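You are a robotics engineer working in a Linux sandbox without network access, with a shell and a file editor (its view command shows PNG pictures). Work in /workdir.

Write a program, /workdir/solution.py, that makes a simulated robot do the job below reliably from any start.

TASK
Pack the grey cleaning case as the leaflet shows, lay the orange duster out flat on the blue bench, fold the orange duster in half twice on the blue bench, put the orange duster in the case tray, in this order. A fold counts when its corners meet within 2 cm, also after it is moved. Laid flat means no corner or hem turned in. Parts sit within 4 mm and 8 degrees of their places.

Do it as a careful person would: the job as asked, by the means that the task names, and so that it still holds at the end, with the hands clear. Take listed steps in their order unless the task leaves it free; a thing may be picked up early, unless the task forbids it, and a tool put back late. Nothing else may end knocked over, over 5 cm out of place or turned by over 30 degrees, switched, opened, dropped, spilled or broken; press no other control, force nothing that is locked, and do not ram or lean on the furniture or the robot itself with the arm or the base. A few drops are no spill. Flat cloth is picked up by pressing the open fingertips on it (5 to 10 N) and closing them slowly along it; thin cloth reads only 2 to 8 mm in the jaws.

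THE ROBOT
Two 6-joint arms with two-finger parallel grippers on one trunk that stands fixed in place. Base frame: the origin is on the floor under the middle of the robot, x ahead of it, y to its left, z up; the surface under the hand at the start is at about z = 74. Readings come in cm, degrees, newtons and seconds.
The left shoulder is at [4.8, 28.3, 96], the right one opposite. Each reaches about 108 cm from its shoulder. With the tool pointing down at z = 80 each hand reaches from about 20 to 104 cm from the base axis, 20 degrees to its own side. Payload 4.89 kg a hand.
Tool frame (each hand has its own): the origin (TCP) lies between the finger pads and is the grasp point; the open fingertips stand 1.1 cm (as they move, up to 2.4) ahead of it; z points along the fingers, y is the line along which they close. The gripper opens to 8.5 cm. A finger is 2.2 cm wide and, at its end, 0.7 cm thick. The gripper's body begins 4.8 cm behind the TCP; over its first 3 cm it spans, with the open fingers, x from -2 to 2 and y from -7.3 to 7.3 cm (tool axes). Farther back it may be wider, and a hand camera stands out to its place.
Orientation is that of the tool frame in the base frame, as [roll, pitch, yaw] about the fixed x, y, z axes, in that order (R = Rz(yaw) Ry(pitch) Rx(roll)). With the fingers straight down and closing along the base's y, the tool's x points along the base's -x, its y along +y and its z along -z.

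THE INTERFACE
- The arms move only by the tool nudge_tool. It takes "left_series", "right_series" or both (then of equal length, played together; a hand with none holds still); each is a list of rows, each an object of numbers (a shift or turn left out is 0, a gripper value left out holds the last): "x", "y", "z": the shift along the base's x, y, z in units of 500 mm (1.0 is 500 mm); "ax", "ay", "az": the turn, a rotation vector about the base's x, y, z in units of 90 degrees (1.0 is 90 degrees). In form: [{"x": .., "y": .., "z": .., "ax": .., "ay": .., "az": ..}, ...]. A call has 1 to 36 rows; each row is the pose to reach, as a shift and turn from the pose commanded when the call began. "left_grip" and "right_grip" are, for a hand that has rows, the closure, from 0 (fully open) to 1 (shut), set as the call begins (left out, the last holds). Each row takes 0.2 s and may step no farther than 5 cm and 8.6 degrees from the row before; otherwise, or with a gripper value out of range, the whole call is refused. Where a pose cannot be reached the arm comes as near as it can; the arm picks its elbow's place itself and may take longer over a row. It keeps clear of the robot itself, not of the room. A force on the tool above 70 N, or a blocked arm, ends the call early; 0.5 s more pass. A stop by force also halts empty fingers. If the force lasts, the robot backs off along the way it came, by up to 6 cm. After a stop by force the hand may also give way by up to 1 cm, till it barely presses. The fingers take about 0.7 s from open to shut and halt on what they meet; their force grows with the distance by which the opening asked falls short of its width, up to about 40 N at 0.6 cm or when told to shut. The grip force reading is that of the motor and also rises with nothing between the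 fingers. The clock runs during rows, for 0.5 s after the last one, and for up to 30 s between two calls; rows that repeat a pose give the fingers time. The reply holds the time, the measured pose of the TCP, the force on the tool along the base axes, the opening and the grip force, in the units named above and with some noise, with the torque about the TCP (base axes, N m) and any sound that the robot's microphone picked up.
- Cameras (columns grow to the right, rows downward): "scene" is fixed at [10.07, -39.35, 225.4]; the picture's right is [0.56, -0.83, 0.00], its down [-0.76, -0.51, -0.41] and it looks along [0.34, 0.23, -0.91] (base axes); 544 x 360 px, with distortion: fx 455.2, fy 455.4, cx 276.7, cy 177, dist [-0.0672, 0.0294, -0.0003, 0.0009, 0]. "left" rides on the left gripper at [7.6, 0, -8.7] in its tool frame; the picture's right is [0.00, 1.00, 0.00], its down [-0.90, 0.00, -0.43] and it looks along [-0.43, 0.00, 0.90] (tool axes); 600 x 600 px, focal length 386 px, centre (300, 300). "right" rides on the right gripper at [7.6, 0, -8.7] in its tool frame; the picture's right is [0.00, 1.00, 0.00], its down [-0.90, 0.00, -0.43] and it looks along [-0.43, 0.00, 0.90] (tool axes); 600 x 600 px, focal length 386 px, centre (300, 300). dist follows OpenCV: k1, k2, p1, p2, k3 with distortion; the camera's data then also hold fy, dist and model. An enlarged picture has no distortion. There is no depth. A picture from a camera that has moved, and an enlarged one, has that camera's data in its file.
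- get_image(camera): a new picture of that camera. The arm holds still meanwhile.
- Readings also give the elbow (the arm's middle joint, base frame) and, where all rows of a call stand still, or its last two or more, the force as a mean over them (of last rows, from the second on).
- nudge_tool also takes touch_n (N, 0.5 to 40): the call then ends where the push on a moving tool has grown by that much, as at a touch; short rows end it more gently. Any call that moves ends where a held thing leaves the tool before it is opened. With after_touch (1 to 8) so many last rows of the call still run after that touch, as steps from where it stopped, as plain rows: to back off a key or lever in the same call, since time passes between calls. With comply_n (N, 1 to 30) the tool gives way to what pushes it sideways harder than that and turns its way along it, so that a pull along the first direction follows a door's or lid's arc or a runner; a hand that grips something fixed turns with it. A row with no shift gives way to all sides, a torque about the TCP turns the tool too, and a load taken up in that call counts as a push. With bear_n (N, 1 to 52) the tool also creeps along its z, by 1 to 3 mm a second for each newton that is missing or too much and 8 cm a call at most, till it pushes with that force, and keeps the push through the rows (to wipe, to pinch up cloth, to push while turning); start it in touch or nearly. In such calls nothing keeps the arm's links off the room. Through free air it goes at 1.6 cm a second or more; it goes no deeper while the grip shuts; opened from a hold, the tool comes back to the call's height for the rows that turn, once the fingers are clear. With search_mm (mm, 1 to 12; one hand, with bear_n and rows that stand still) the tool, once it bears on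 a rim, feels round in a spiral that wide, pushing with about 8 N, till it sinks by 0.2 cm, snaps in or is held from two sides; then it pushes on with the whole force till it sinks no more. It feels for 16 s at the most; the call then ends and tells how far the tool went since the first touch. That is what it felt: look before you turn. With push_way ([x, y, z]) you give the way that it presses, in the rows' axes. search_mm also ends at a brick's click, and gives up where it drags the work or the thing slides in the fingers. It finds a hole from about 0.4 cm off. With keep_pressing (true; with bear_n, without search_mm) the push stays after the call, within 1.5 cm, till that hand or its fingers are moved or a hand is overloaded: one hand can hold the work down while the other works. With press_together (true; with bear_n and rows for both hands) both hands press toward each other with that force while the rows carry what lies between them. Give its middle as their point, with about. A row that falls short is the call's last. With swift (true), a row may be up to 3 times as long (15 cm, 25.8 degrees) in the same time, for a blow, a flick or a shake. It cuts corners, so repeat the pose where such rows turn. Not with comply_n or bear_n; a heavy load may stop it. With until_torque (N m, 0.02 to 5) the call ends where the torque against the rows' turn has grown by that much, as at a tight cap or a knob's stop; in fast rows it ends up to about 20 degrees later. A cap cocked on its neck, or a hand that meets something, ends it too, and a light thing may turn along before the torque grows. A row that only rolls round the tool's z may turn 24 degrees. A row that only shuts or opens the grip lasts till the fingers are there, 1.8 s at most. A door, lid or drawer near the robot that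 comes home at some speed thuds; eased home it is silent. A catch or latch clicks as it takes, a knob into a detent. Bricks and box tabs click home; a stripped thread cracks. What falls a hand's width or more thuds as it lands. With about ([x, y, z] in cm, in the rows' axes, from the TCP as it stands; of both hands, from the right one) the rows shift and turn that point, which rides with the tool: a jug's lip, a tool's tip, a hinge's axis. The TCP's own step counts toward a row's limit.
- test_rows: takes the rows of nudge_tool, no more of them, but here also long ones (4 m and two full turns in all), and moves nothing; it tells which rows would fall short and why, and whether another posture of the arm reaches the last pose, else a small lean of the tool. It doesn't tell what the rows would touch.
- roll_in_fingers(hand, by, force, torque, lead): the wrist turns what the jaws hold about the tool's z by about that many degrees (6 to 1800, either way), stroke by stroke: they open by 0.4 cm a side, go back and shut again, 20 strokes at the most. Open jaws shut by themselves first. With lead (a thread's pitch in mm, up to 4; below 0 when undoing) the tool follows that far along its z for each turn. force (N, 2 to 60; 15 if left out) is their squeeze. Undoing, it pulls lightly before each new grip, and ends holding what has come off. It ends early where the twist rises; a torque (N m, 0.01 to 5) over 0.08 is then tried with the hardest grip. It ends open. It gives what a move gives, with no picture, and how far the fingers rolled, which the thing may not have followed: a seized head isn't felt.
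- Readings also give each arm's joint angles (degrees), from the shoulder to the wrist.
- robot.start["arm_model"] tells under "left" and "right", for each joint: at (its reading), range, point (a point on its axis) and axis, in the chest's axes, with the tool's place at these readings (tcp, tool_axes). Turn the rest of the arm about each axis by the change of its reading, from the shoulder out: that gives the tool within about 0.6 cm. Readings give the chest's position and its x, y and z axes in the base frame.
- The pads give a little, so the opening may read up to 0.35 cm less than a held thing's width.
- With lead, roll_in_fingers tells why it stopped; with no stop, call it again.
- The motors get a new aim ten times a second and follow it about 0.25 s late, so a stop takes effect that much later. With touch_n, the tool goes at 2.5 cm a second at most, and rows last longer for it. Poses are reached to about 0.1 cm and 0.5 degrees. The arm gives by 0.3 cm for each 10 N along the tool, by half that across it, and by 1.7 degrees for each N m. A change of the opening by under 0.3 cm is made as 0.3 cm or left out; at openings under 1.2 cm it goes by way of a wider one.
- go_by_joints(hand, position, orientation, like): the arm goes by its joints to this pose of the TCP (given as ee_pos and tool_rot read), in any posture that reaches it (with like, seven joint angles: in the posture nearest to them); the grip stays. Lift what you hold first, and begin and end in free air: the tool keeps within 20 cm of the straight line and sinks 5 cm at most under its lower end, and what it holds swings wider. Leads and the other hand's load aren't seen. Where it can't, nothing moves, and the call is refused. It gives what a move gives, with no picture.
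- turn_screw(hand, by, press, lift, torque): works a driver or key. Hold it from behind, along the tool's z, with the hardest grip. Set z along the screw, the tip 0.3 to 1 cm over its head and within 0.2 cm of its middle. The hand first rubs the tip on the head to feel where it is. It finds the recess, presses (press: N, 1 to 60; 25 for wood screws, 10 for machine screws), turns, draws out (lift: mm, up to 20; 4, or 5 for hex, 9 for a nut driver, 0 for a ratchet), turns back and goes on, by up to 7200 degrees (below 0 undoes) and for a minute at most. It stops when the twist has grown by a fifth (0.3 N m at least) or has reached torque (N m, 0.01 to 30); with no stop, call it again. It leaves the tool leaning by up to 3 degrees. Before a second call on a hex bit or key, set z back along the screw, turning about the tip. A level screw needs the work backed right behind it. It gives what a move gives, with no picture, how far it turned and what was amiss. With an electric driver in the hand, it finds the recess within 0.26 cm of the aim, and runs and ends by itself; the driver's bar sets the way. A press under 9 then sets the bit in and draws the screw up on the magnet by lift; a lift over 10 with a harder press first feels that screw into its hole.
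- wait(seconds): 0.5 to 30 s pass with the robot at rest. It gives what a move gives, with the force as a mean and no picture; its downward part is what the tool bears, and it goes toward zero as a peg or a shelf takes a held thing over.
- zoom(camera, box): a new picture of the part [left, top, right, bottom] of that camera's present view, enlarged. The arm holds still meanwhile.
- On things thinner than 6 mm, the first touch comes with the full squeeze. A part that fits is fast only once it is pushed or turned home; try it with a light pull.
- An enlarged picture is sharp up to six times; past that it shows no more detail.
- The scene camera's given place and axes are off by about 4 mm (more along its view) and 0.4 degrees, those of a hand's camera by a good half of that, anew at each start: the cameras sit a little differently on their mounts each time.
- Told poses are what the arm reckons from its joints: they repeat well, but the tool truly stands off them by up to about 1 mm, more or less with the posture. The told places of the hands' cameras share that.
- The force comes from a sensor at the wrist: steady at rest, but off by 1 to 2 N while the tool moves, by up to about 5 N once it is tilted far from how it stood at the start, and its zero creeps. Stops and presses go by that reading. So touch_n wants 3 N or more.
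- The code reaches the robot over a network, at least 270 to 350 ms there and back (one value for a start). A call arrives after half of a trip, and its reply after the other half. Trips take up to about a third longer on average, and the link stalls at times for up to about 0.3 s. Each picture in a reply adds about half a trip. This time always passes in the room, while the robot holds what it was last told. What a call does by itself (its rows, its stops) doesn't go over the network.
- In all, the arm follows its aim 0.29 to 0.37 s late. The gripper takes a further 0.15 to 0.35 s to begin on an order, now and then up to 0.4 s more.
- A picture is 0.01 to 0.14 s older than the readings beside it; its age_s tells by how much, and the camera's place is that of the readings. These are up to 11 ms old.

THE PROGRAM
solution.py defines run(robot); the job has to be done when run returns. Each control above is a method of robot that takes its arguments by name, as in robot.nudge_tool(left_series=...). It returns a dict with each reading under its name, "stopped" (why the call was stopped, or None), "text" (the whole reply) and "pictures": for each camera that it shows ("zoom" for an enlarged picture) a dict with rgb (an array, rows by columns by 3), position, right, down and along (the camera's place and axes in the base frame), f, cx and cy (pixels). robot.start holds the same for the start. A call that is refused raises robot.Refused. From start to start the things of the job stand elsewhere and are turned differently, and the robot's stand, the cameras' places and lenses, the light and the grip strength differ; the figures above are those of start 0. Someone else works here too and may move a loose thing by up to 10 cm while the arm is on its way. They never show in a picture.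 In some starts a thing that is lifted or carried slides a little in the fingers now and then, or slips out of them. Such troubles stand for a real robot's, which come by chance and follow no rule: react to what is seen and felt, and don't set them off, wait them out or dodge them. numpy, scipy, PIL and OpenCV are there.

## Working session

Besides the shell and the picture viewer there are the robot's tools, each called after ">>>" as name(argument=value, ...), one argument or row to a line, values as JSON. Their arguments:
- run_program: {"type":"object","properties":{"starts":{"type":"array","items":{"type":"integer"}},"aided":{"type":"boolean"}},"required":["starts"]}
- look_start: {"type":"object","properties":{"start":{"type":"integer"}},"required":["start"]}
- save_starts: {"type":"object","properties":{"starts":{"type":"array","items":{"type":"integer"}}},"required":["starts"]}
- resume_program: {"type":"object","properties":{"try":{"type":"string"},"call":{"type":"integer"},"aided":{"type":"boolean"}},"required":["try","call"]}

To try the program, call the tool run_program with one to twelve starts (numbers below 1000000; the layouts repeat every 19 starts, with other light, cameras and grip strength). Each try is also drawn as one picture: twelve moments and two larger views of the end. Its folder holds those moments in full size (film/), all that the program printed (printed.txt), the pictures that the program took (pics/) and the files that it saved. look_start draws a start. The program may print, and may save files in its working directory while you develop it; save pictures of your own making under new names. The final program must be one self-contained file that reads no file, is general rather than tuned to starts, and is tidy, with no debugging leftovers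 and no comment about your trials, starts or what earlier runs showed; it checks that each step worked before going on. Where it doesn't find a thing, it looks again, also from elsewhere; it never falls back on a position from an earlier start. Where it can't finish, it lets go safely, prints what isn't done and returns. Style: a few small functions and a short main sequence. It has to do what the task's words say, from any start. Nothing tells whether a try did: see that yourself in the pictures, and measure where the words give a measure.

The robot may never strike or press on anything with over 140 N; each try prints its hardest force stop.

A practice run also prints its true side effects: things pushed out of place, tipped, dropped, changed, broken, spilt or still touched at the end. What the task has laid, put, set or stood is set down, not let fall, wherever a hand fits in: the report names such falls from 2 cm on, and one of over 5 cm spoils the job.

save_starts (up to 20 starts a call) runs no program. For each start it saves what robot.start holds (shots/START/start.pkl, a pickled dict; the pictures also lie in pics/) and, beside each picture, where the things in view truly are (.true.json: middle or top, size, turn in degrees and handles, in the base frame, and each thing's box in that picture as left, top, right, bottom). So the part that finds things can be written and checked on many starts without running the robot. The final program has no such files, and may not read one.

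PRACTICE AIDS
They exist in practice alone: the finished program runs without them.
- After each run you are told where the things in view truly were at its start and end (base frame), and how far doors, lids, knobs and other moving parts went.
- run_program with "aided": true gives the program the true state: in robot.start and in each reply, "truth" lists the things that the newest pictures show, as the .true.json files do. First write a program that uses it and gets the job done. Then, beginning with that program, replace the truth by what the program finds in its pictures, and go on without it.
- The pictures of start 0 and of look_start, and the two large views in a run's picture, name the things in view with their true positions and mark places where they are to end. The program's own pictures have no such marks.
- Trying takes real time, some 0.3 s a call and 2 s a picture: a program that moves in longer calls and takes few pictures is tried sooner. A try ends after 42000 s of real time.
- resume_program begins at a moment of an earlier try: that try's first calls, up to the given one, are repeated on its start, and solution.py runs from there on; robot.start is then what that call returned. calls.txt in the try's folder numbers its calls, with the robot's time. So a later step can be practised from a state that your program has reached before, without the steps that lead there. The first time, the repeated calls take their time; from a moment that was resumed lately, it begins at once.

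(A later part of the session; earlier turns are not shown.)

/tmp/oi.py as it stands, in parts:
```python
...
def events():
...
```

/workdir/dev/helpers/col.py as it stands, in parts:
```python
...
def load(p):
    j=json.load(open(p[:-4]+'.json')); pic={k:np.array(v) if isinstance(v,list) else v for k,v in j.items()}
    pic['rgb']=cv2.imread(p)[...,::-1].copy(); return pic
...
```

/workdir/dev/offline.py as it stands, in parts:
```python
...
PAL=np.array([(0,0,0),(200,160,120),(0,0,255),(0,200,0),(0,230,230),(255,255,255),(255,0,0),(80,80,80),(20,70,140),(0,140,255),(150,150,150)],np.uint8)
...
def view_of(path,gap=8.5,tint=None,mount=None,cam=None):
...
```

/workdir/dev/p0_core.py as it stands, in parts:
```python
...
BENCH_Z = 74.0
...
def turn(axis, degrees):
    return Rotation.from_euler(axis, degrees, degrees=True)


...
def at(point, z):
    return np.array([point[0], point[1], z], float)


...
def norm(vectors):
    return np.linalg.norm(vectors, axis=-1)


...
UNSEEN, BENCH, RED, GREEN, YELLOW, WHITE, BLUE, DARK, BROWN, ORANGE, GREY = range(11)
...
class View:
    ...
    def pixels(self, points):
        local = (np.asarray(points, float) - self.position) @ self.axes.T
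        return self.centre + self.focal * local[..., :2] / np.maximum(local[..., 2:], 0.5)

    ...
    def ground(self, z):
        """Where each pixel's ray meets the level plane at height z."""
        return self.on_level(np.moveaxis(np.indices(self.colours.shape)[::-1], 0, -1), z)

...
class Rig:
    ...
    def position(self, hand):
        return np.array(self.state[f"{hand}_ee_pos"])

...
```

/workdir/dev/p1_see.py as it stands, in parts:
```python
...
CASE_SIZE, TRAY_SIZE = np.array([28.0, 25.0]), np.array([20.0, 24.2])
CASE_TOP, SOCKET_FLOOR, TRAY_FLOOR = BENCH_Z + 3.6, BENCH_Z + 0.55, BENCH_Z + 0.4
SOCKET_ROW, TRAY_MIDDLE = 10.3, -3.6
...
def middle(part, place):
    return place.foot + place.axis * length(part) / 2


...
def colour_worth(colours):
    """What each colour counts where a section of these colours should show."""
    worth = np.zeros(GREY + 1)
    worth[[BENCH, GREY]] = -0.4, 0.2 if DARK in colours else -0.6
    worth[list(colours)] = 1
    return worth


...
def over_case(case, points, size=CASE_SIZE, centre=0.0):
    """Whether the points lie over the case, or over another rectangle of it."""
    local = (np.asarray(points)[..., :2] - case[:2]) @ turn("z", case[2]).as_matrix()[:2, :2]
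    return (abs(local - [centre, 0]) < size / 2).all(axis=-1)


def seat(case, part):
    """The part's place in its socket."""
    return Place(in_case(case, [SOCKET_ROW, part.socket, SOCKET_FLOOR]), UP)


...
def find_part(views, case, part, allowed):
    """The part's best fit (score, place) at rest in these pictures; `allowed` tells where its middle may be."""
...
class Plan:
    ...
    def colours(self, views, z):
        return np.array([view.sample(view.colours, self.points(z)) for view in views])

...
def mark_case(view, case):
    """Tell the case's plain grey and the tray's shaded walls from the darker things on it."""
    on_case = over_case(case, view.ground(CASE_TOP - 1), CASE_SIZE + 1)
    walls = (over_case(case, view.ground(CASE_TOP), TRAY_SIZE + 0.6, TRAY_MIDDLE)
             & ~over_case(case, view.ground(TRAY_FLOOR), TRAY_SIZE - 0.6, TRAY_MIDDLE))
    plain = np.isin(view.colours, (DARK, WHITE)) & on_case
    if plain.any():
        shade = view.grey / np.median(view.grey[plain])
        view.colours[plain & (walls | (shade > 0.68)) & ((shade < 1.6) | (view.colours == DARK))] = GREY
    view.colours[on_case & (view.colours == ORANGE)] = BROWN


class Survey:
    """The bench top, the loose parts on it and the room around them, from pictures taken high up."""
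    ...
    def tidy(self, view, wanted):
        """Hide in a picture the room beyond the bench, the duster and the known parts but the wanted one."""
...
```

```bash
cd /workdir/dev; cat p4_fold.py p5_main.py devlog.py wrap.py v.py x14.py x15.py
```

```text
# ---------------------------------------------------------------- folding

# The frames of the duster folded once and twice.
STRIP, SQUARE = (14.7, 29.9), (14.9, 15.1)
# How far the strip's end and the square's loose corners are slid out over the bench's edge, to be taken there.
END_OVERHANG, CORNER_OVERHANG = 2.15, 3.0


def is_folded(duster, size):
    """Whether the outline is a full rectangle of this size, as it is when the corners meet."""
    return abs(np.sort(frame_sides(duster)[:2]) - size).max() < 0.8 and lacks(duster).max() < 1.6


def side_middles(duster, toward):
    """The middles of the side that lies farthest this way and of the opposite one."""
    middles = (duster.corners + np.roll(duster.corners, -1, axis=0)) / 2
    return np.roll(middles, -np.argmax(middles @ toward), axis=0)[::2]


def fold_once(rig, site, duster):
    """Lift the duster by its middle line and lay its hanging halves back over the bench's edge."""
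    pinch(rig, site.case, facing_grips(*side_middles(duster, heading(90)), 1.8))
    hem, edge, hang = Hem(rig), at([site.edge[0], site.case[1] + 40], BENCH_Z), (DUSTER_SIDE - PINCH_GAP) / 2
    hem.carry([at(hem.middle, BENCH_Z + 16)], speed=14)
    hem.draw_taut()
    hem.carry([edge + [-4, 0, 16]], 90, speed=14, settle=4)
    log("out", corners_all())
    hem.carry([edge + [-4, 0, hang - 2.2]], speed=8, settle=2)
    log("hang", [rig.gap(h) for h in HANDS], corners_all())
    arc = [edge + (hang - 2.2) * turn("y", -angle).apply(heading(0)) for angle in (80, 55, 35, 18)]
    hem.carry(arc + [edge + [hang + 1.5, 0, 1]], tilts=[10, 22, 33, 40, 40], speed=10, settle=1)
    rig.grip(dict.fromkeys(HANDS, 2.5), rows=2)
    return see_duster(rig, site.case, edge + [9, 0, 0], 38)


def turn_strip(rig, site, duster):
    """Press on the duster and turn it lengthwise, with one end out over the bench's edge."""
    for _ in range(3):
        left, right = side_middles(duster, heading(45))
        aside = 4 * unit(np.cross(UP, left - right))
        reach_down(rig, site.case, facing_grips(left + aside, right - aside, 5.5), 2.5)
        rig.press(HANDS, SLIDING_FORCE)
        hem = Hem(rig)
        end = at([site.edge[0] + norm(left - right) / 2 - END_OVERHANG, max(site.case[1] + 36, 0)], hem.middle[2])
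        lines = hem.line - bearing(left - right) * np.array([0, 0.25, 0.5, 0.75, 1, 1])
        hem.carry([end + [4.5, 0, 0]] * 5 + [end], lines, speed=8, bear_n=SLIDING_FORCE)
        duster = see_duster(rig, site.case, end, 38)
        beyond = site.edge[0] - corner_pairs(duster)[0, :, 0]
        log("beyond", beyond.round(1))
        if abs(beyond - END_OVERHANG).max() < 1:
            return duster
    raise Failed("the duster's end is not over the bench's edge")


def take_overhang(rig, site, grips, inward, advance):
    """Take what overhangs the bench's edge by its faces, lifting it with the lower finger; returns the fingers' tilt.

    Each hand's grip is (a point of the overhang, the upright tool's rotation).
    """
    tilt = 15 + 0.55 * site.edge[0]
    closing = turn("z", bearing(inward)).apply(turn("y", -tilt).apply(heading(0)))

    def move(steps, gap, **options):
        routes = {hand: [parked(hand, site.case)] * len(steps) for hand in HANDS}
        for hand, (point, upright) in grips.items():
            rotation = tilted(upright, inward, tilt)
            rim = at(point, BENCH_Z) + (site.edge[0] - point[0]) * inward
            position = rim + gap / 2 * closing - rotation.apply([0, 0, tip_length(gap)])
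            routes[hand] = [(position - back * inward + height * UP, rotation) for back, height in steps]
        if rig.move(routes, **options):
            raise Failed("the hands do not get to the duster's edge")

    low = 1.1 - OPEN * closing[2]
    move([(1, 14), (4, 4), (3.6, 0), (2, low)], OPEN, settle=1)
    lift = [(0.6, low), (0.6, -2.2), (0.85, -0.6), (0.4, 0.4)] + [(-0.1, 0.8), (-0.7, 0.9)] * advance
    move(lift, OPEN, speed=4)
    for gap in np.linspace(OPEN, 0, 8)[1:]:
        move(lift[-1:], gap, gaps=dict.fromkeys(grips, gap))
    clamp(rig, grips)
    log("clamped", [(rig.gap(hand), rig.state[hand + "_gripper_force"]) for hand in grips], corners_all())
    return tilt


def fold_again(rig, site, duster):
    """Take the overhanging end near its corners and lay it on the other end."""
    near, far = corner_pairs(duster)
    span = np.mean(far - near, axis=0)
    inward = unit(span)
    across = np.cross(UP, inward)
    grips = {hand: (corner - inset * SIDE[hand] * across, tool(bearing(inward) - 90 * SIDE[hand], 13))
             for hand, corner, inset in zip(HANDS, near, (3.2, 1.5))}
    tilt = take_overhang(rig, site, grips, inward, False)
    hem = Hem(rig)
    start = at(hem.middle, BENCH_Z)
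    end = start + span - (2 * (start - near.mean(axis=0)) @ inward + 0.25) * inward
    tilt = next((more for more in tilt + np.arange(40, 0, -5) if all(
        reaches(hand, end + 6 * SIDE[hand] * across - rotation.apply([0, 0, tip_length(0)]), rotation)
        for hand in HANDS for rotation in [tilted(rig.rotation(hand), -inward, more)])), tilt)
    log("back", round(tilt), corners_all())
    arch = ((0.1, 4), (0.3, 9.5), (0.5, 12), (0.7, 9.5), (0.9, 4))
    hem.carry([start + part * (end - start) + height * UP for part, height in arch],
              tilts=tilt * np.array([0.1, 0.3, 0.5, 0.8, 1]), speed=12)
    log("above", corners_all())
    hem.carry([end + 0.9 * UP], tilts=tilt, speed=6, settle=1)
    log("down", np.round(end, 1), np.round(far, 1).tolist())
    rig.grip(dict.fromkeys(HANDS, 2.0), rows=2)
    return see_duster(rig, site.case, end - 6 * inward, 28)


def corner_height(rig, duster):
    """How high the folded duster's loose corners stand, from their shift between a steep and a slanting view."""
    way, sights = heading(45), []
    corner = at(duster.frame[np.argmax(duster.frame @ way)], BENCH_Z)
    for back, height, tilt in ((9, 17, 10), (20, 11, 32)):
        rig.go("right", *((corner - back * way + level * UP, tool(45, tilt)) for level in (21, height)), settle=1)
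        view = rig.look_at("right", [corner + UP], 70)
        points = view.ground(BENCH_Z)[view.warm > 0.5] - corner
        reach = np.max(points[(abs(np.cross(way, points)[:, 2]) < 2.5) & (norm(points) < 9)] @ way, initial=-9)
        sights.append((reach, (reach - (view.position - corner) @ way) / (view.position[2] - BENCH_Z)))
    withdraw(rig)
    shift, slant = np.diff(sights, axis=0)[0]
    log("corner height", round(shift / slant, 2))
    return shift / slant


def slide_to_edge(rig, site, duster):
    """Press on the folded duster and turn its loose corners out over the bench's edge."""
    for toward in (45, 180, 180):
        out = duster.frame[np.argmax(duster.frame @ heading(toward))] - duster.centre
        change = wrap(180 - bearing(out))
        yaw = closing_along(out, -change / 2)
        reach_down(rig, site.case, {"right": (duster.centre, tool(yaw))}, 7)
        rig.press(["right"], SLIDING_FORCE)
        end = np.array([site.edge[0] + norm(out) - CORNER_OVERHANG, *rig.position("right")[1:]])
        rig.go("right", *((end + [back, 0, 0], tool(yaw + change)) for back in (4, 0)), speed=8, bear_n=SLIDING_FORCE)
        duster = see_duster(rig, site.case, end, 30)
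        log("beyond", round(site.edge[0] - duster.frame[:, 0].min(), 1))
        if abs(site.edge[0] - duster.frame[:, 0].min() - CORNER_OVERHANG) < 0.8:
            return duster
    raise Failed("the duster's corners are not over the bench's edge")


def stow(rig, site, duster):
    """Take the folded duster by its loose corners and lay it along the tray's diagonal."""
    case = locate_case(rig, [])
    log("case now", case, site.case.round(1))
    overhang = duster.outline[duster.outline[:, 0] < site.edge[0]].mean(axis=0)
    tilt = take_overhang(rig, site, {"right": (overhang, tool(90))}, heading(0), True)
    if rig.gap("right") + rig.state["right_gripper_force"] / 250 < 0.46:
        raise Failed("the fingers do not hold all four layers")
    start, way, upright = fingertips(rig, "right"), heading(case[2] + 135), tool(case[2] + 45)
    end = in_case(case, [TRAY_MIDDLE - 5.3, 6.5, TRAY_FLOOR])
    route = [(start + [4, 0, 10], tilted(tool(90), heading(0), tilt / 2)), (start + [11, 0, 23], tool(90)),
             *((end - back * way + height * UP, upright) for back, height in ((10, 23), (20, 23), (20, 18.5)))]
    carry_cloth(rig, {"right": route}, speed=14, settle=2)
    log("hanging", rig.gap("right"), corners_all())
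    descent = ((16.5, 15.5, 12), (11, 12, 21), (5.5, 6.5, 30), (2.5, 2, 30), (0, 1.2, 30))
    route = [(end - back * way + height * UP, tilted(upright, -way, lean)) for back, height, lean in descent]
    carry_cloth(rig, {"right": route}, speed=10, settle=1)
    rig.grip({"right": 2.0}, rows=2)
    duster = see_duster(rig, case, in_case(case, [TRAY_MIDDLE, 0, TRAY_FLOOR]), 28, TRAY_FLOOR)
    if not over_case(case, duster.outline, TRAY_SIZE, TRAY_MIDDLE).all():
        raise Failed("the duster does not lie within the tray")
    return duster


# ---------------------------------------------------------------- the job

def fold_and_stow(rig, site, duster):
    """Fold the flat duster twice and put it in the tray, checking its outline after each step."""
    for step, size in ((fold_once, STRIP), (turn_strip, STRIP), (fold_again, SQUARE), (slide_to_edge, SQUARE), (stow, SQUARE)):
        duster = step(rig, site, duster)
        if not is_folded(duster, size):
            raise Failed("the duster's corners do not meet")
        if step is fold_again and rig.state["clock"] < TIME_LIMIT / 2 and corner_height(rig, duster) > 1.3:
            raise Failed("the duster's corners stand apart")


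def put_duster_away(rig, case):
    """Lay the duster flat, fold it and stow it; after a failed step, begin again by laying it flat."""
    site, spot = find_site(rig, case), at(case[:2] + [11, 63], BENCH_Z)
    while True:
        duster, spot = lay_flat(rig, site, spot), site.middle
        try:
            return fold_and_stow(rig, site, duster)
        except Failed as failure:
            log("FAILED:", failure)
            put_cloth_down(rig, site)


def run(robot):
    rig = Rig(robot)
    try:
        put_duster_away(rig, pack(rig))
        print("Done: the case is packed and the folded duster lies in its tray.")
    except Failed as failure:
        print(f"Not done: {failure}.")
    rig.grip({hand: min(rig.gap(hand) + 1.5, OPEN) for hand in HANDS}, rows=2)
    withdraw(rig)

# ---- development only
import time as _time, json as _json
np.set_printoptions(suppress=True, linewidth=200)
_LOG = {"robot": None, "clock": 0, "truth": {}, "t0": _time.time(), "n": 0, "file": None}
def log(*a):
    if _LOG["file"] is None: _LOG["file"] = open("log.txt", "w")
    print(f"[{_LOG['clock']:.0f}s #{_LOG['n']} r{_time.time()-_LOG['t0']:.0f}]", *a, file=_LOG["file"], flush=True)
def truth(name): return _LOG["truth"].get(name)
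class Spy:
    def __init__(s, robot):
        s._r = robot; s.start = robot.start; s.Refused = robot.Refused; s._note(robot.start)
    def _note(s, r):
        _LOG["clock"] = r.get("clock", _LOG["clock"])
        for t in r.get("truth", []): _LOG["truth"][t["name"]] = t
        if r.get("truth"):
            with open("truth.jsonl", "a") as f: f.write(_json.dumps([_LOG["n"], r["truth"]]) + "\n")
        if r.get("stopped") and "as much as was asked" not in r["stopped"]: log("STOP", r["stopped"].split(";")[0][:200])
        if "text" in r and _LOG["n"]:
            with open("texts.txt", "a") as f: f.write(f"#{_LOG['n']} " + r["text"] + "\n")
        return r
    def __getattr__(s, name):
        f = getattr(s._r, name)
        def call(**kw):
            _LOG["n"] += 1
            return s._note(f(**kw))
        return call

def cloth_truth():
    t = truth("orange duster")
    if t:
        c = np.array(t["own_corners"])
        log("  true", c.tolist(), "open", t["lies_open"], "top", t["top_z"], "sides", np.round(norm(c - np.roll(c, 1, 0)), 1), np.round(norm(c[:2] - c[2:]), 1))
        return c

def resumed(robot, mount=None):
    spy = Spy(robot)
    start = dict(robot.start)
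    start["pictures"] = {h: spy.get_image(camera=h)["pictures"][h] for h in HANDS}
    spy.start = start
    rig = Rig(spy)
    if mount is not None: rig.mount["right"] = np.array(mount)
    return rig

def fold_truth(way):
    """true corner mismatches as (along way, across, up)"""
    t = truth("orange duster")
    if not t: return
    c = np.array(t["own_corners"]); R = np.array([way, np.cross(UP, way), UP])
    pairs = [(i, j) for i in range(4) for j in range(i) if norm(c[i] - c[j]) < 8]
    log("  MISS", [(np.round(R @ (c[i] - c[j]) * np.sign(c[i][2] - c[j][2] + 1e-6), 1).tolist(), round(float(norm(c[i] - c[j])), 1)) for i, j in pairs], "top", t["top_z"])

def brief_truth():
    t = truth("orange duster")
    return t and ("open", t["lies_open"], "z", [round(c[2] - 74, 1) for c in t["own_corners"]], round(t["top_z"] - 74, 1))

def corner_span():
    t = truth("orange duster")
    if not t: return
    c = np.array(t["own_corners"]); c = c[np.argsort(-c[:, 2])]
    return round(float(norm(c[0] - c[1])), 1)

def corners_from(point):
    t = truth("orange duster")
    return t and [np.round(c - point, 1).tolist() for c in np.array(t["own_corners"]) if norm(c - point) < 14]

def corners_all():
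    t = truth("orange duster")
    return t and np.round(np.array(t["own_corners"]) - [0, 0, 74], 1).tolist()

_CYCLE = [0]
def record(rig, stage, duster, size=None):
    if stage != "flat": rig.look_at("right", duster.corners, 20)
    t = truth("orange duster")
    flag = "" if size is None or is_folded(duster, size) else "!"
    if not t:
        return log("REC", _CYCLE[0], stage, "-" + flag, frame_sides(duster)[:2].round(1), lacks(duster).round(1))
    c = np.array(t["own_corners"])
    pairs = [(i, j) for i in range(4) for j in range(i) if norm(c[i] - c[j]) < 9]
    row = dict(cycle=_CYCLE[0], stage=stage, call=_LOG["n"], opt={}, corners=c.tolist(), top=t["top_z"], sides=sides(duster).round(1).tolist(), area=round(duster.area),
               seen=duster.corners[:, :2].round(2).tolist(), miss=round(max([float(norm(c[i] - c[j])) for i, j in pairs] + [0]), 1), pairs=len(pairs))
    with open("cycles.jsonl", "a") as f: f.write(_json.dumps(row) + "\n")
    log("REC", _CYCLE[0], stage, str(row["miss"]) + flag, row["pairs"], corners_all(), frame_sides(duster)[:2].round(1), lacks(duster).round(1))
    if stage in ("two", "tray") and SLANT:
        yaw = 45 if stage == "two" else 90
        corner = duster.frame[np.argmax(duster.frame @ heading(45 if stage == "two" else 135))]
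        for back, height, tilt in ((9, 17, 10), (20, 11, 32)):
            rig.go("right", (at(corner - back * heading(yaw), 95), tool(yaw, tilt)), (at(corner - back * heading(yaw), BENCH_Z + height), tool(yaw, tilt)), settle=1)
            rig.look_at("right", [corner + UP], 70); log("slant", stage, yaw, corner.round(2).tolist())
        withdraw(rig)

def _wrap(name, stage, size):
    f = globals()[name]
    def g(rig, site, x):
        if stage == "flat": _CYCLE[0] += 1; log("VARIANT", {})
        duster = f(rig, site, x); record(rig, stage, duster, size); return duster
    globals()[name] = g
for _a in (("lay_flat", "flat", None), ("fold_once", "one", STRIP), ("turn_strip", "turned", STRIP), ("fold_again", "two", SQUARE), ("slide_to_edge", "slid", SQUARE), ("stow", "tray", SQUARE)): _wrap(*_a)
_pack, _run = pack, run
def pack(rig):
    case = _pack(rig); log("PACKED", case.round(2), rig.mount["right"].round(3).tolist()); return case
def run(robot): _run(Spy(robot)); log("END")
SLANT = False

_insert, _dropped = insert, set()
def insert(rig, part, seen):
    rng = np.random.default_rng(int(abs(rig.robot.start["left_ee_pos"][0] * 1000)) + PARTS.index(part))
    if part not in _dropped and rng.random() < (0.45, 0.7, 0.45, 0.9, 0.7, 0.9)[PARTS.index(part)]:
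        _dropped.add(part)
        yaw = 0 if part is BRUSH and rig.gap("right") > 1.4 else 90
        way = np.array([(SOCKET_ROW - 7, 17), (SOCKET_ROW - 7, 12), (SOCKET_ROW - 7, part.socket), (SOCKET_ROW, part.socket)])
        t = rng.uniform(0.3, 2.7)
        pts = [np.array([np.interp(u, range(4), c) for c in way.T]) for u in (0, *[k for k in (1, 2) if k < t - 0.3], t - 0.3, t + 0.3)]
        feet = [in_case(seen.case, [*p, CASE_TOP + HOVER]) for p in pts]
        rot = tool(yaw + seen.case[2])
        transport(rig, "right", part, seen, feet[:-1], rot)
        log("DROP", part.name, np.round(pts[-2], 1))
        rig.go("right", with_foot_at(rig, "right", feet[-1], rot), gap=2 * radius(part) + 0.7, settle=3, speed=12)
        del rig.held["right"]
        raise Failed("dropped on purpose")
    return _insert(rig, part, seen)

_inspect = inspect
def inspect(rig, hand, part, seen):
    try: _inspect(rig, hand, part, seen)
    finally:
        t = [v for k, v in _LOG["truth"].items() if part.name in k]
        if t: log("  INSPECT err", np.round(middle(part, seen.places[part]) - t[0]["centre"], 1), "local", np.round(turn("z", -seen.case[2]).apply(np.array(t[0]["centre"]) - at(seen.case, 74)), 1), seen.places[part].axis.round(1))

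def run(robot):
    rig = Rig(Spy(robot))
    try:
        pack(rig); log("PACKED"); print("packed")
    except Failed as failure:
        log("GAVE UP", failure); print("gave up", failure)
    withdraw(rig)

_insert, _dropped = insert, set()
def insert(rig, part, seen):
    rng = np.random.default_rng(int(abs(rig.robot.start["left_ee_pos"][0] * 1000)) + PARTS.index(part))
    if part not in _dropped and rng.random() < (0.45, 0.7, 0.45, 0.9, 0.7, 0.9)[PARTS.index(part)]:
        _dropped.add(part)
        yaw = 0 if part is BRUSH and rig.gap("right") > 1.4 else 90
        way = np.array([(SOCKET_ROW - 12, 17), (SOCKET_ROW - 12, 12), (SOCKET_ROW - 8, part.socket), (SOCKET_ROW, part.socket)])
        t = rng.uniform(0.7, 2.7)
        pts = [np.array([np.interp(u, range(4), c) for c in way.T]) for u in (0, *[k for k in (1, 2) if k < t - 0.3], t - 0.3, t + 0.3)]
        feet = [in_case(seen.case, [*p, CASE_TOP + HOVER]) for p in pts]
        rot = tool(yaw + seen.case[2])
        transport(rig, "right", part, seen, feet[:-1], rot)
        log("DROP", part.name, np.round(pts[-2], 1))
        rig.go("right", with_foot_at(rig, "right", feet[-1], rot), gap=2 * radius(part) + 0.7, settle=3, speed=12)
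        del rig.held["right"]
        raise Failed("dropped on purpose")
    return _insert(rig, part, seen)

_inspect = inspect
def inspect(rig, hand, part, seen):
    try: _inspect(rig, hand, part, seen)
    finally:
        t = [v for k, v in _LOG["truth"].items() if part.name in k]
        if t: log("  INSPECT err", np.round(middle(part, seen.places[part]) - t[0]["centre"], 1), "local", np.round(turn("z", -seen.case[2]).apply(np.array(t[0]["centre"]) - at(seen.case, 74)), 1), seen.places[part].axis.round(1))
```

```bash
cat /tmp/oi.py; cd /workdir/runs; ls | tail -14; head -c 1500 081_start18/truth.jsonl; echo; cat /workdir/dev/offline.py
```

```text
# offline: inspect events
import sys,os,re,glob,json,pickle; sys.path[:0]=['/tmp','/workdir/dev']; os.chdir('/workdir/dev')
import cp
from offline import *
def events():
    for d in sorted(glob.glob('/workdir/runs/08[0-9]_start*')):
        run=os.path.basename(d)
        if not os.path.exists(d+'/truth.jsonl'): continue
        lines=open(d+'/log.txt').read().splitlines(); V=cp.views(run); idx={n:i for i,(n,p,t) in enumerate(V)}
        mount=np.array(re.search(r'calibration \[(.*?)\]','\n'.join(lines)).group(1).split(),float)[:6]; done=set()
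        for k,l in enumerate(lines):
            if 'INSPECT' not in l: continue
            n=int(re.search(r'#(\d+)',l)[1]); f=[x for x in lines[k-3:k] if f'#{n} ' in x and ' find ' in x]
            if not f or n not in idx: continue
            part=[P for P in PARTS if P.name in f[0]][0]; i=idx[n]; tr={}
            for _,_,t in V[:i+1]:
                for q in t or []: tr[q['name']]=q
            c=np.array(tr[part.name]['centre']); g=tr['grey cleaning case']; yaw=[v for kk,v in g.items() if 'turn' in kk][0]
            case=np.array([*g['centre'][:2],yaw+90]); key=(part.name,*np.round(c))
            if key in done or not over_case(case,c,CASE_SIZE+8): continue
            done.add(key); j=i-1
            while 'left' not in V[j][1]: j-=1
            yield run,n,part,c,case,mount,[V[j][1],V[j+1][1]],[V[m][1] for m in range(j+2,i+1)]
bad=tot=0
for run,n,part,c,case,mount,pics,insp in events():
    if len(sys.argv)>1 and sys.argv[1] not in part.name: continue
    vs=[view_of(p[:-4],mount=mount if 'right' in p else None) for p in pics]
    seen=Survey(vs,case,PARTS[PARTS.index(part):][:1],0.3); pl=seen.places.get(part)
    seen.places={P:seat(case,P) for P in PARTS[:PARTS.index(part)]}
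    vi=[seen.tidy(view_of(p[:-4],mount=mount if 'right' in p else None),part) for p in insp]
    sc,pl=find_part(vi,case,part,lambda q:norm(q-c)<12); e=middle(part,pl)-c if pl else np.ones(3)*9; tot+=1
    if norm(e)>0.75 or sc<0.36: bad+=norm(e)>0.75; print(run[:3]+run[9:],n,part.name[-5:],'local',turn('z',-case[2]).apply(c-at(case,74)).round(1),f'{sc:.2f}',e.round(1),pl and pl.axis.round(1),flush=True)
print(bad,'of',tot)
080_start8
080_start9
081_start12
081_start13
081_start14
081_start15
081_start16
081_start17
081_start18
081_start21
081_start23
081_start25
081_start28
081_start30
[0, [{"name": "contact cleaner can", "centre": [43.2, 17.2, 80.2], "size": [4.5, 4.5, 12.5], "yaw": 118.0, "tilt": 0, "foot_top_z": [74.0, 86.5]}, {"name": "swab tube", "centre": [55.5, -3.7, 78.4], "size": [2.7, 2.7, 8.8], "yaw": 75.0, "tilt": 0, "foot_top_z": [74.0, 82.8]}, {"name": "polish jar", "centre": [41.9, 35.9, 76.7], "size": [4.2, 4.2, 5.5], "yaw": -101.0, "tilt": 0, "foot_top_z": [74.0, 79.5]}, {"name": "dusting brush", "centre": [50.9, 19.4, 74.8], "size": [1.7, 1.2, 12.2], "yaw": -103.0, "tilt": 90, "foot_top_z": [73.9, 75.7]}, {"name": "spirit bottle", "centre": [57.9, 43.1, 78.1], "size": [3.4, 3.4, 8.2], "yaw": -32.0, "tilt": 0, "foot_top_z": [74.0, 82.2]}, {"name": "dial oil vial", "centre": [37.3, 9.4, 77.9], "size": [1.7, 1.7, 7.8], "yaw": -91.0, "tilt": 0, "foot_top_z": [74.0, 81.8]}, {"name": "orange duster", "centre": [63.3, 24.7, 75.8], "corners": [[58.1, 17.4, 74.1], [63.0, 14.6, 74.1], [70.9, 34.1, 75.4], [64.0, 36.2, 74.8]], "top_z": 79.2, "own_corners": [[58.3, 23.8, 74.1], [63.0, 14.6, 74.1], [57.4, 20.9, 77.7], [69.8, 35.4, 74.2]], "lies_open": 0.22}, {"name": "blue bench", "top": [69.8, -8.5, 74.0], "size": [122.0, 68.0], "yaw": -90.0}, {"name": "case tray",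 "top": [49.7, -39.0, 74.4], "size": [24.2, 20.0], "yaw": -90.0}, {"name": "grey cleaning case", "centre": [53.3, -39.0, 75.8], "size": [25.0, 28.0, 3.6], "yaw": -90.0, "tilt": 0, "foot_top_z": [74.0, 77.6]}, {"name": "leaflet", "centre": [84.7, -38.5, 87.3], "size": [42.0, 19.3, 26.5], "yaw"
import json,pickle,glob,time,re,sys,os
def build(*names):
    g={"log":lambda *a:print(*a) if os.environ.get("V") else None,"cloth_truth":lambda:None,"truth":lambda n:None}
    for n in names: exec(compile(open('/workdir/dev/'+n).read(),n,'exec'),g)
    return g
globals().update(build(*[n for n in ('p0_core.py','p1_see.py','p2_pack.py','p3_cloth.py','p4_fold.py') if os.path.exists('/workdir/dev/'+n)]))
from geo import load
PAL=np.array([(0,0,0),(200,160,120),(0,0,255),(0,200,0),(0,230,230),(255,255,255),(255,0,0),(80,80,80),(20,70,140),(0,140,255),(150,150,150)],np.uint8)
class Fake:
    def __init__(s,start): s.start=start
def view_of(path,gap=8.5,tint=None,mount=None,cam=None):
    p=load(path)
    d=os.path.dirname(path)
    ax=np.array([p['right'],p['down'],p['along']])
    T=np.array([[0,1,0],[-0.902,0,-0.431],[-0.431,0,0.902]])
    R=Rotation.from_matrix(ax.T@T); pos=p['position']-R.apply([7.6,0,-8.7])
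    cam=cam or ('left' if 'left' in os.path.basename(path) else 'right')
    rig=Rig.__new__(Rig); rig.state={'h_ee_pos':pos,'h_tool_rot':R.as_euler('xyz',degrees=True),'h_finger_gap':gap}
    if tint is None: tint=bench_tint(load(d+f'/000_{cam}')['rgb'] if os.path.exists(d+f'/000_{cam}.json') else p['rgb'])
    return View(p,tint,np.zeros(6) if mount is None else mount,rig.hulls('h'))
```

```bash
cd /tmp; sed -i "s/yaw=\[v for kk,v in g.items() if 'turn' in kk\]\[0\]/yaw=g['yaw']/" oi.py; nproc; time python3 oi.py vial 2>&1 | tail -30
```

```text
2
0805 329  vial local [ 3.9 -9.   4.3] 0.51 [-0.7 -0.5 -3. ] [-0.8 -0.6  0. ]
08118 214  vial local [  3.8 -10.4   2.9] 0.52 [-2.3 -0.6 -1.7] [-1.   0.1  0. ]
08118 246  vial local [  3.7 -10.5   2.8] 0.52 [-2.  -0.4 -1.5] [-1.  -0.1  0. ]
08118 472  vial local [ 3.2 -9.5  2.7] 0.59 [-0.9 -1.3 -1.5] [ 1.  -0.1  0. ]
08123 305  vial local [  3.6 -10.5   4.3] 0.53 [-0.2  0.1 -3. ] [-0.9 -0.4  0. ]
08123 387  vial local [ 2.1 -9.   1.2] 0.51 [-3.6 -0.7  3.1] [0. 0. 1.]
6 of 16
real	0m21.481s
user	0m19.719s
sys	0m1.334s
```

```bash
cd /tmp; cat > oi2.py <<'E'
import sys; sys.argv=['x','NONE']
exec(open('/tmp/oi.py').read().split('bad=tot=0')[0])
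want={('080_start5',329),('081_start18',214),('081_start18',472),('081_start23',305),('081_start23',387)}
rows=[]
for run,n,part,c,case,mount,pics,insp in events():
    if (run,n) not in want: continue
    vs=[view_of(p[:-4],mount=mount if 'right' in p else None) for p in pics]
    seen=Survey(vs,case,PARTS[PARTS.index(part):][:1],0.3)
    seen.places={P:seat(case,P) for P in PARTS[:PARTS.index(part)]}
    vi=[seen.tidy(view_of(p[:-4],mount=mount if 'right' in p else None),part) for p in insp]
    row=[]
    for v in vi:
        px=v.pixels(c).astype(int); a=np.clip(px-100,0,400)
        rgb=v.picture['rgb'][a[1]:a[1]+200,a[0]:a[0]+200,::-1]; col=PAL[v.colours[a[1]:a[1]+200,a[0]:a[0]+200]]
        row+= [cv2.resize(x,(300,300),interpolation=cv2.INTER_NEAREST) for x in (rgb,col)]
    rows.append(np.hstack(row)); print(run,n,len(vi))
cv2.imwrite('/workdir/view/oi2.png',np.vstack(rows))
E
python3 oi2.py
```

```text
080_start5 329 2
081_start18 214 2
081_start18 472 2
081_start23 305 2
081_start23 387 2
```

View /workdir/view/oi2.png

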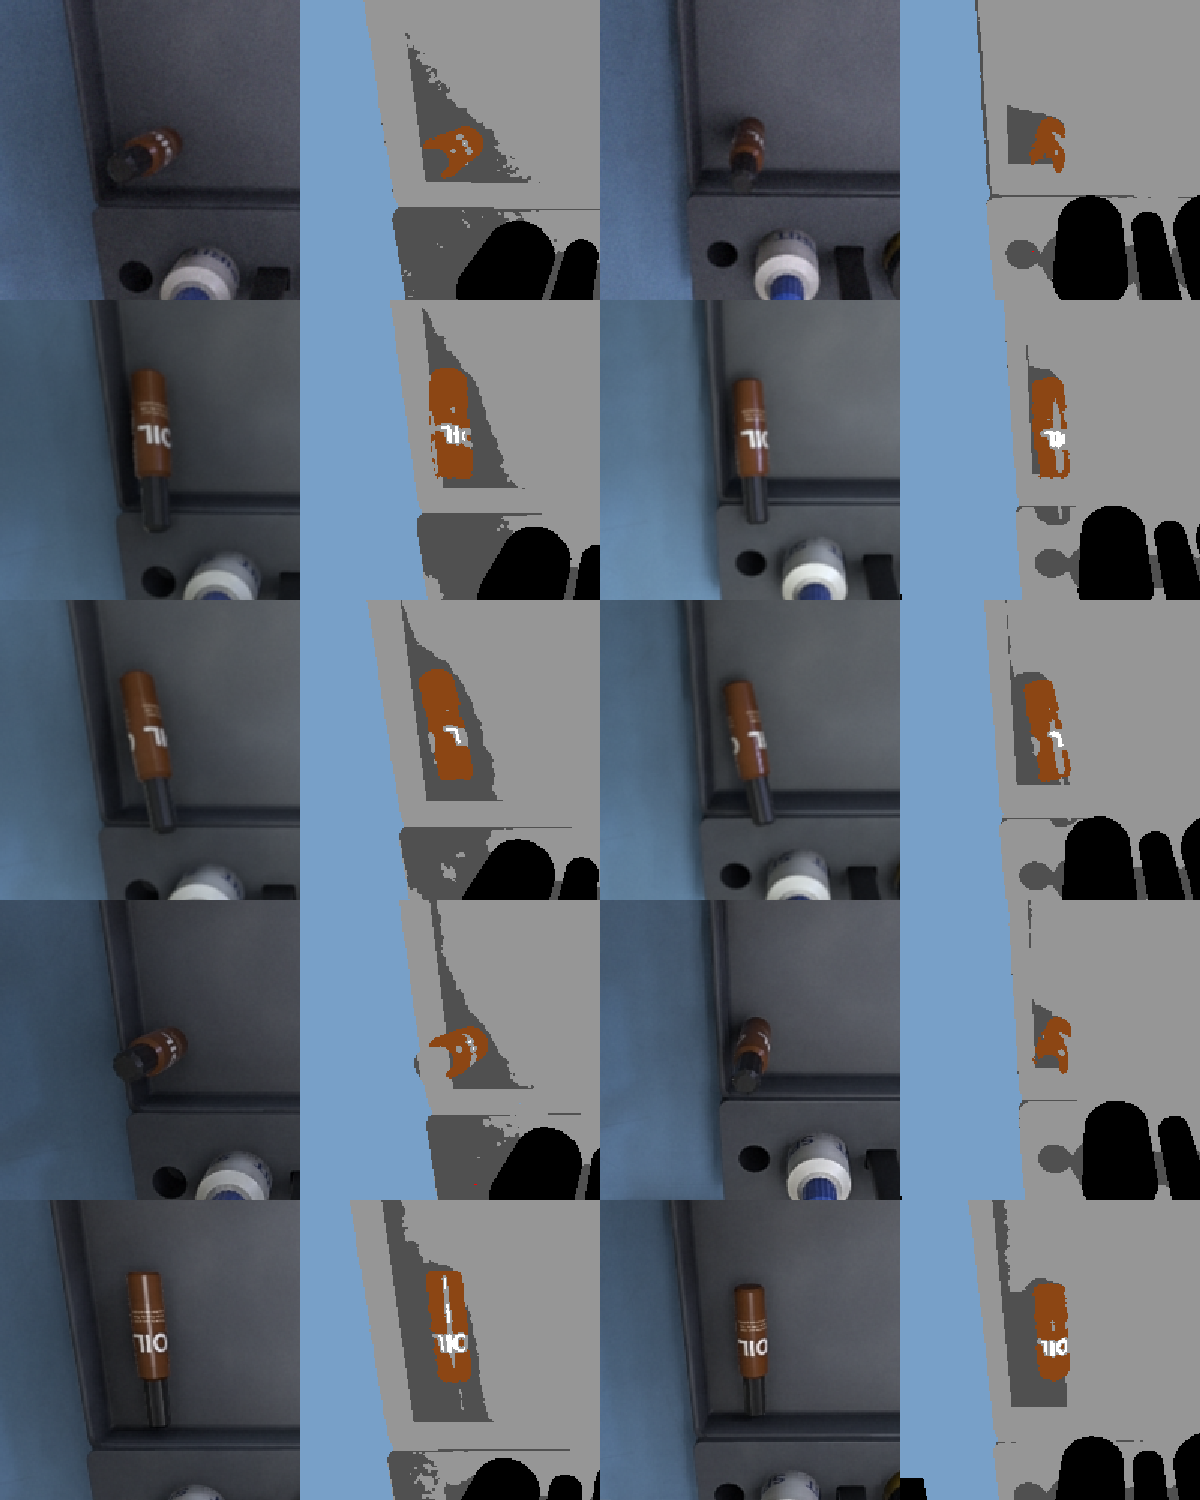

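```bash
cd /tmp; cat > oi3.py <<'E'
import sys; sys.argv=['x','NONE']
exec(open('/tmp/oi.py').read().split('bad=tot=0')[0])
import pickle
out=[]
for run,n,part,c,case,mount,pics,insp in events():
    out.append((run,n,PARTS.index(part),c,case,mount,pics,insp))
pickle.dump(out,open('/tmp/oi_events.pkl','wb')); print(len(out))
E
python3 oi3.py
cat > oi4.py <<'E'
import sys,os,pickle; sys.path[:0]=['/tmp','/workdir/dev']; os.chdir('/workdir/dev')
import offline
from offline import *
G=offline.find_part.__globals__
variant=sys.argv[1]
if variant!='base': exec(open(f'/tmp/var_{variant}.py').read(),G)
ev=pickle.load(open('/tmp/oi_events.pkl','rb')); bad=0; scs=[]
for run,n,k,c,case,mount,pics,insp in ev:
    part=PARTS[k]
    if len(sys.argv)>2 and sys.argv[2] not in part.name: continue
    vs=[view_of(p[:-4],mount=mount if 'right' in p else None) for p in pics]
    seen=Survey(vs,case,PARTS[k:][:1],0.3); pl0=seen.places.get(part); e0=norm(middle(part,pl0)-c) if pl0 else 99
    seen.places={P:seat(case,P) for P in PARTS[:k]}
    vi=[seen.tidy(view_of(p[:-4],mount=mount if 'right' in p else None),part) for p in insp]
    sc,pl=find_part(vi,case,part,lambda q:norm(q-c)<12); e=middle(part,pl)-c if pl else np.ones(3)*9; scs.append((sc,e0))
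    if norm(e)>0.75 or sc<0.36 or e0>6: bad+=norm(e)>0.75; print(run[:3]+run[9:],n,part.name[-5:],'local',turn('z',-case[2]).apply(c-at(case,74)).round(1),f'{sc:.2f}',e.round(1),pl and pl.axis.round(1),'survey',round(e0,1),flush=True)
scs=np.array(scs); print(variant,bad,'of',len(scs),'mean',scs[:,0].mean().round(3),'survey>6:',(scs[:,1]>6).sum())
E
cat > var_a.py <<'E'
def mark_case(view, case):
    on_case = over_case(case, view.ground(CASE_TOP - 1), CASE_SIZE + 1)
    walls = (over_case(case, view.ground(CASE_TOP), TRAY_SIZE + 0.6, TRAY_MIDDLE)
             & ~over_case(case, view.ground(TRAY_FLOOR), TRAY_SIZE - 0.6, TRAY_MIDDLE))
    plain = np.isin(view.colours, (DARK, WHITE)) & on_case
    if plain.any():
        shade = view.grey / np.median(view.grey[plain])
        kernel = np.ones((int(2.5 * view.focal / (view.position[2] - BENCH_Z)),) * 2)
        backdrop = cv2.morphologyEx(np.where(plain, np.clip(shade, 0.7, 1), 0.7), cv2.MORPH_CLOSE, kernel)
        view.colours[plain & (walls | (shade > 0.68 * backdrop)) & ((shade < 1.6) | (view.colours == DARK))] = GREY
    view.colours[on_case & (view.colours == ORANGE)] = BROWN
E
cat > var_b.py <<'E'
def colour_worth(colours):
    worth = np.zeros(GREY + 1)
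    worth[[BENCH, GREY]] = -0.4, 0.2 if DARK in colours and BROWN not in colours else -0.6
    worth[list(colours)] = 1
    return worth
E
cat var_a.py var_b.py > var_ab.py
(python3 oi4.py base > o_base.txt 2>&1; python3 oi4.py b vial > o_b.txt 2>&1) & (python3 oi4.py a > o_a.txt 2>&1;  python3 oi4.py ab vial > o_ab.txt 2>&1); wait; tail -n 30 o_base.txt o_a.txt o_b.txt o_ab.txt
```

```text
82
==> o_base.txt <==
0801 242 ottle local [ 4.  -6.8  4.5] 0.28 [ 0.2 -0.1  0. ] [0. 0. 1.] survey 0.5
08011 276 brush local [ 5.9 -3.2  6.5] 0.00 [9. 9. 9.] None survey 99
0803 182 brush local [1.4 6.7 2.5] 0.57 [ 0.4 -0.1 -1.3] [0. 1. 0.] survey 1.7
0805 271 ottle local [ 3.5 -5.2  4.5] 0.32 [ 0.3 -0.2  0. ] [0. 0. 1.] survey 0.8
0805 329  vial local [ 3.9 -9.   4.3] 0.51 [-0.7 -0.5 -3. ] [-0.8 -0.6  0. ] survey 0.8
08118 173 ottle local [ 2.1 -5.4  4.5] 0.31 [0.1 0.1 0. ] [0. 0. 1.] survey 0.5
08118 214  vial local [  3.8 -10.4   2.9] 0.52 [-2.3 -0.6 -1.7] [-1.   0.1  0. ] survey 0.8
08118 246  vial local [  3.7 -10.5   2.8] 0.52 [-2.  -0.4 -1.5] [-1.  -0.1  0. ] survey 0.9
08118 472  vial local [ 3.2 -9.5  2.7] 0.59 [-0.9 -1.3 -1.5] [ 1.  -0.1  0. ] survey 1.5
08123 264 ottle local [ 3.5 -6.7  4.5] 0.35 [0.3 0.1 0. ] [0. 0. 1.] survey 0.5
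08123 305  vial local [  3.6 -10.5   4.3] 0.53 [-0.2  0.1 -3. ] [-0.9 -0.4  0. ] survey 0.1
08123 387  vial local [ 2.1 -9.   1.2] 0.51 [-3.6 -0.7  3.1] [0. 0. 1.] survey 1.9
08128 186 brush local [ 7.  -5.   4.2] 0.41 [ 0.6 -3.4  0.2] [0.9 0.5 0. ] survey 0.7
08128 223 brush local [ 7.  -4.9  4.2] 0.42 [-0.2 -1.   0.2] [ 1.  -0.1  0. ] survey 0.7
base 10 of 82 mean 0.574 survey>6: 1

==> o_a.txt <==
08011 276 brush local [ 5.9 -3.2  6.5] 0.00 [9. 9. 9.] None survey 99
0803 182 brush local [1.4 6.7 2.5] 0.57 [ 0.4 -0.1 -1.3] [0. 1. 0.] survey 1.7
08118 246  vial local [  3.7 -10.5   2.8] 0.51 [-2.2 -0.3 -1.5] [-1. -0.  0.] survey 0.8
08118 472  vial local [ 3.2 -9.5  2.7] 0.55 [-0.1 -1.  -1.5] [ 1.  -0.1  0. ] survey 2.6
08128 186 brush local [ 7.  -5.   4.2] 0.41 [ 0.7 -3.5  0.2] [0.9 0.5 0. ] survey 0.9
08128 223 brush local [ 7.  -4.9  4.2] 0.43 [-0.2 -1.   0.2] [ 1.  -0.1  0. ] survey 6.0
a 6 of 82 mean 0.595 survey>6: 2

==> o_b.txt <==
08118 214  vial local [  3.8 -10.4   2.9] 0.47 [-2.1 -0.5 -1.7] [-1.  -0.1  0. ] survey 0.8
08118 246  vial local [  3.7 -10.5   2.8] 0.46 [-2.5 -0.3 -1.5] [-1. -0.  0.] survey 0.9
08118 472  vial local [ 3.2 -9.5  2.7] 0.54 [-1.4 -1.2 -1.5] [-1.  -0.1  0. ] survey 2.4
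08123 387  vial local [ 2.1 -9.   1.2] 0.52 [-0.2 -1.5  0. ] [ 1.  -0.2  0. ] survey 0.2
b 4 of 16 mean 0.54 survey>6: 0

==> o_ab.txt <==
ab 0 of 16 mean 0.565 survey>6: 0
```

```bash
cd /workdir/dev; for f in p1_see p2_pack p3_cloth p4_fold p5_main; do cp $f.py old_${f}_c16.txt; done
python3 - <<'E'
import re
def sub(f,a,b):
    s=open(f).read(); assert s.count(a)==1,(f,a,s.count(a)); open(f,'w').write(s.replace(a,b))
sub('p1_see.py',"0.2 if DARK in colours else -0.6","0.2 if DARK in colours and BROWN not in colours else -0.6")
sub('p1_see.py','''    """Tell the case's plain grey and the tray's shaded walls from the darker things on it."""''','''    """Tell the case's plain grey, its shadows and the tray's walls from the darker things on it."""''')
sub('p1_see.py','''        view.colours[plain & (walls | (shade > 0.68)) &''','''        kernel = np.ones((int(2.5 * view.focal / (view.position[2] - BENCH_Z)),) * 2)
        backdrop = cv2.morphologyEx(np.where(plain, np.clip(shade, 0.7, 1), 0.7), cv2.MORPH_CLOSE, kernel)
        view.colours[plain & (walls | (shade > 0.68 * backdrop)) &''')
E
python3 /tmp/oi4.py base; grep -n "#1[67][0-9] " /workdir/runs/081_start17/log.txt | cut -c1-220; sed -n 165,176p /workdir/runs/081_start17/calls.txt | cut -c1-250
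```

```text
08011 276 brush local [ 5.9 -3.2  6.5] 0.00 [9. 9. 9.] None survey 99
0803 182 brush local [1.4 6.7 2.5] 0.57 [ 0.4 -0.1 -1.3] [0. 1. 0.] survey 1.7
08128 186 brush local [ 7.  -5.   4.2] 0.41 [ 0.7 -3.5  0.2] [0.9 0.5 0. ] survey 0.9
08128 223 brush local [ 7.  -4.9  4.2] 0.43 [-0.2 -1.   0.2] [ 1.  -0.1  0. ] survey 6.0
base 4 of 82 mean 0.584 survey>6: 2
88:[377s #162 r418] find dusting brush 0.21 [ 80.8 -20.3  74.8  -0.8   0.5   0. ]
89:[377s #162 r419] find spirit bottle 0.58 [44.5  4.9 78.1  0.   0.   1. ]
90:[377s #162 r419] find dial oil vial 0.52 [54.9  9.5 77.9  0.   0.   1. ]
91:[382s #165 r425] find dusting brush 0.94 [ 73.3 -41.9  74.8   0.5   0.9   0. ]
92:[382s #165 r425] find spirit bottle 0.60 [44.5  4.8 78.1  0.   0.   1. ]
93:[382s #165 r427] find dial oil vial 0.50 [54.9  9.5 77.9  0.   0.   1. ]
94:[382s #165 r427] grasp left None
95:[390s #167 r433] close look dusting brush 0.61 [ 73.27 -41.99  74.8   57.94] [np.float64(0.35)]
96:[397s #170 r438] gripped 1.72 29.5
97:[398s #171 r440] gripped 1.72 29.8
98:[421s #179 r467] find case [  0.57  53.6  -27.4    8.  ]
99:[421s #179 r467] case moved [0.2 6.  8. ]
165 382.6 s get_image
166 390.0 s nudge_tool
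167 390.3 s zoom
168 393.0 s nudge_tool
169 394.9 s nudge_tool
170 396.8 s nudge_tool
171 398.1 s nudge_tool
172 405.3 s nudge_tool
173 409.5 s nudge_tool
174 411.2 s nudge_tool
175 413.2 s nudge_tool
176 414.9 s nudge_tool
```

```bash
cd /workdir/runs/081_start17; grep -A3 -E "^#17[123] " texts.txt | cut -c1-900 | head -60; grep -n "case" log.txt | sed -n 1,40p | cut -c1-160 | tail -22
```

```text
#171 clock: 398.1
left_ee_pos: [45.99, 50.03, 116.05]
left_tool_rot: [-179.9, 0.1, -179.9]
left_force: [-0.5, -0.1, -0.3]
--
#172 clock: 405.3
left_ee_pos: [45.99, 50.04, 116.05]
left_tool_rot: [-179.9, 0.1, -179.9]
left_force: [-0.2, -0.8, 0.5]
--
#173 clock: 409.5
left_ee_pos: [46.0, 50.04, 116.05]
left_tool_rot: [-179.9, 0.1, -179.9]
left_force: [-0.6, 0.2, 0.0]
74:[312s #133 r347] find case [  0.84  53.6  -33.4   -2.  ]
75:[312s #133 r347] case moved [ 0.2  0.  -2. ]
86:[374s #159 r413] find case [  0.83  53.6  -33.4   -2.  ]
87:[374s #159 r413] case moved [ 0.2  0.  -2. ]
98:[421s #179 r467] find case [  0.57  53.6  -27.4    8.  ]
99:[421s #179 r467] case moved [0.2 6.  8. ]
100:[423s #181 r471] find case [  0.58  53.6  -27.4    8.  ]
109:[472s #201 r526] case [ 53.27 -27.27   7.04] 0.29 [53.2, -27.3, 75.8]
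111:[487s #209 r542] find case [  0.59  53.6  -27.4    8.  ]
112:[487s #209 r542] case moved [ 0.3 -0.2  1. ]
119:[514s #222 r570] case [ 53.19 -27.24   6.94] 0.2 [53.2, -27.3, 75.8]
121:[531s #230 r587] find case [  0.56  53.6  -27.4    6.  ]
122:[531s #230 r587] case moved [ 0.4 -0.1 -0.9]
130:[569s #248 r623] find case [  0.56  53.6  -27.4    6.  ]
131:[569s #248 r623] case moved [ 0.4 -0.1 -0.9]
138:[598s #263 r651] case [ 53.21 -27.18   6.94] 0.17 [53.2, -27.3, 75.8]
140:[614s #271 r667] find case [  0.55  53.6  -27.4    6.  ]
141:[617s #273 r670] find case [  0.67  53.2  -27.4    8.  ]
142:[617s #273 r670] case moved [-0.1 -0.2  1.1]
198:[1094s #458 r2678] find case [  0.55  53.6  -27.4    8.  ]
199:[1098s #460 r2681] find case [  0.62  53.6  -27.4    6.  ]
200:[1098s #460 r2681] case now [ 53.6 -27.4   6. ] [ 53.3 -27.2   6.9]
```

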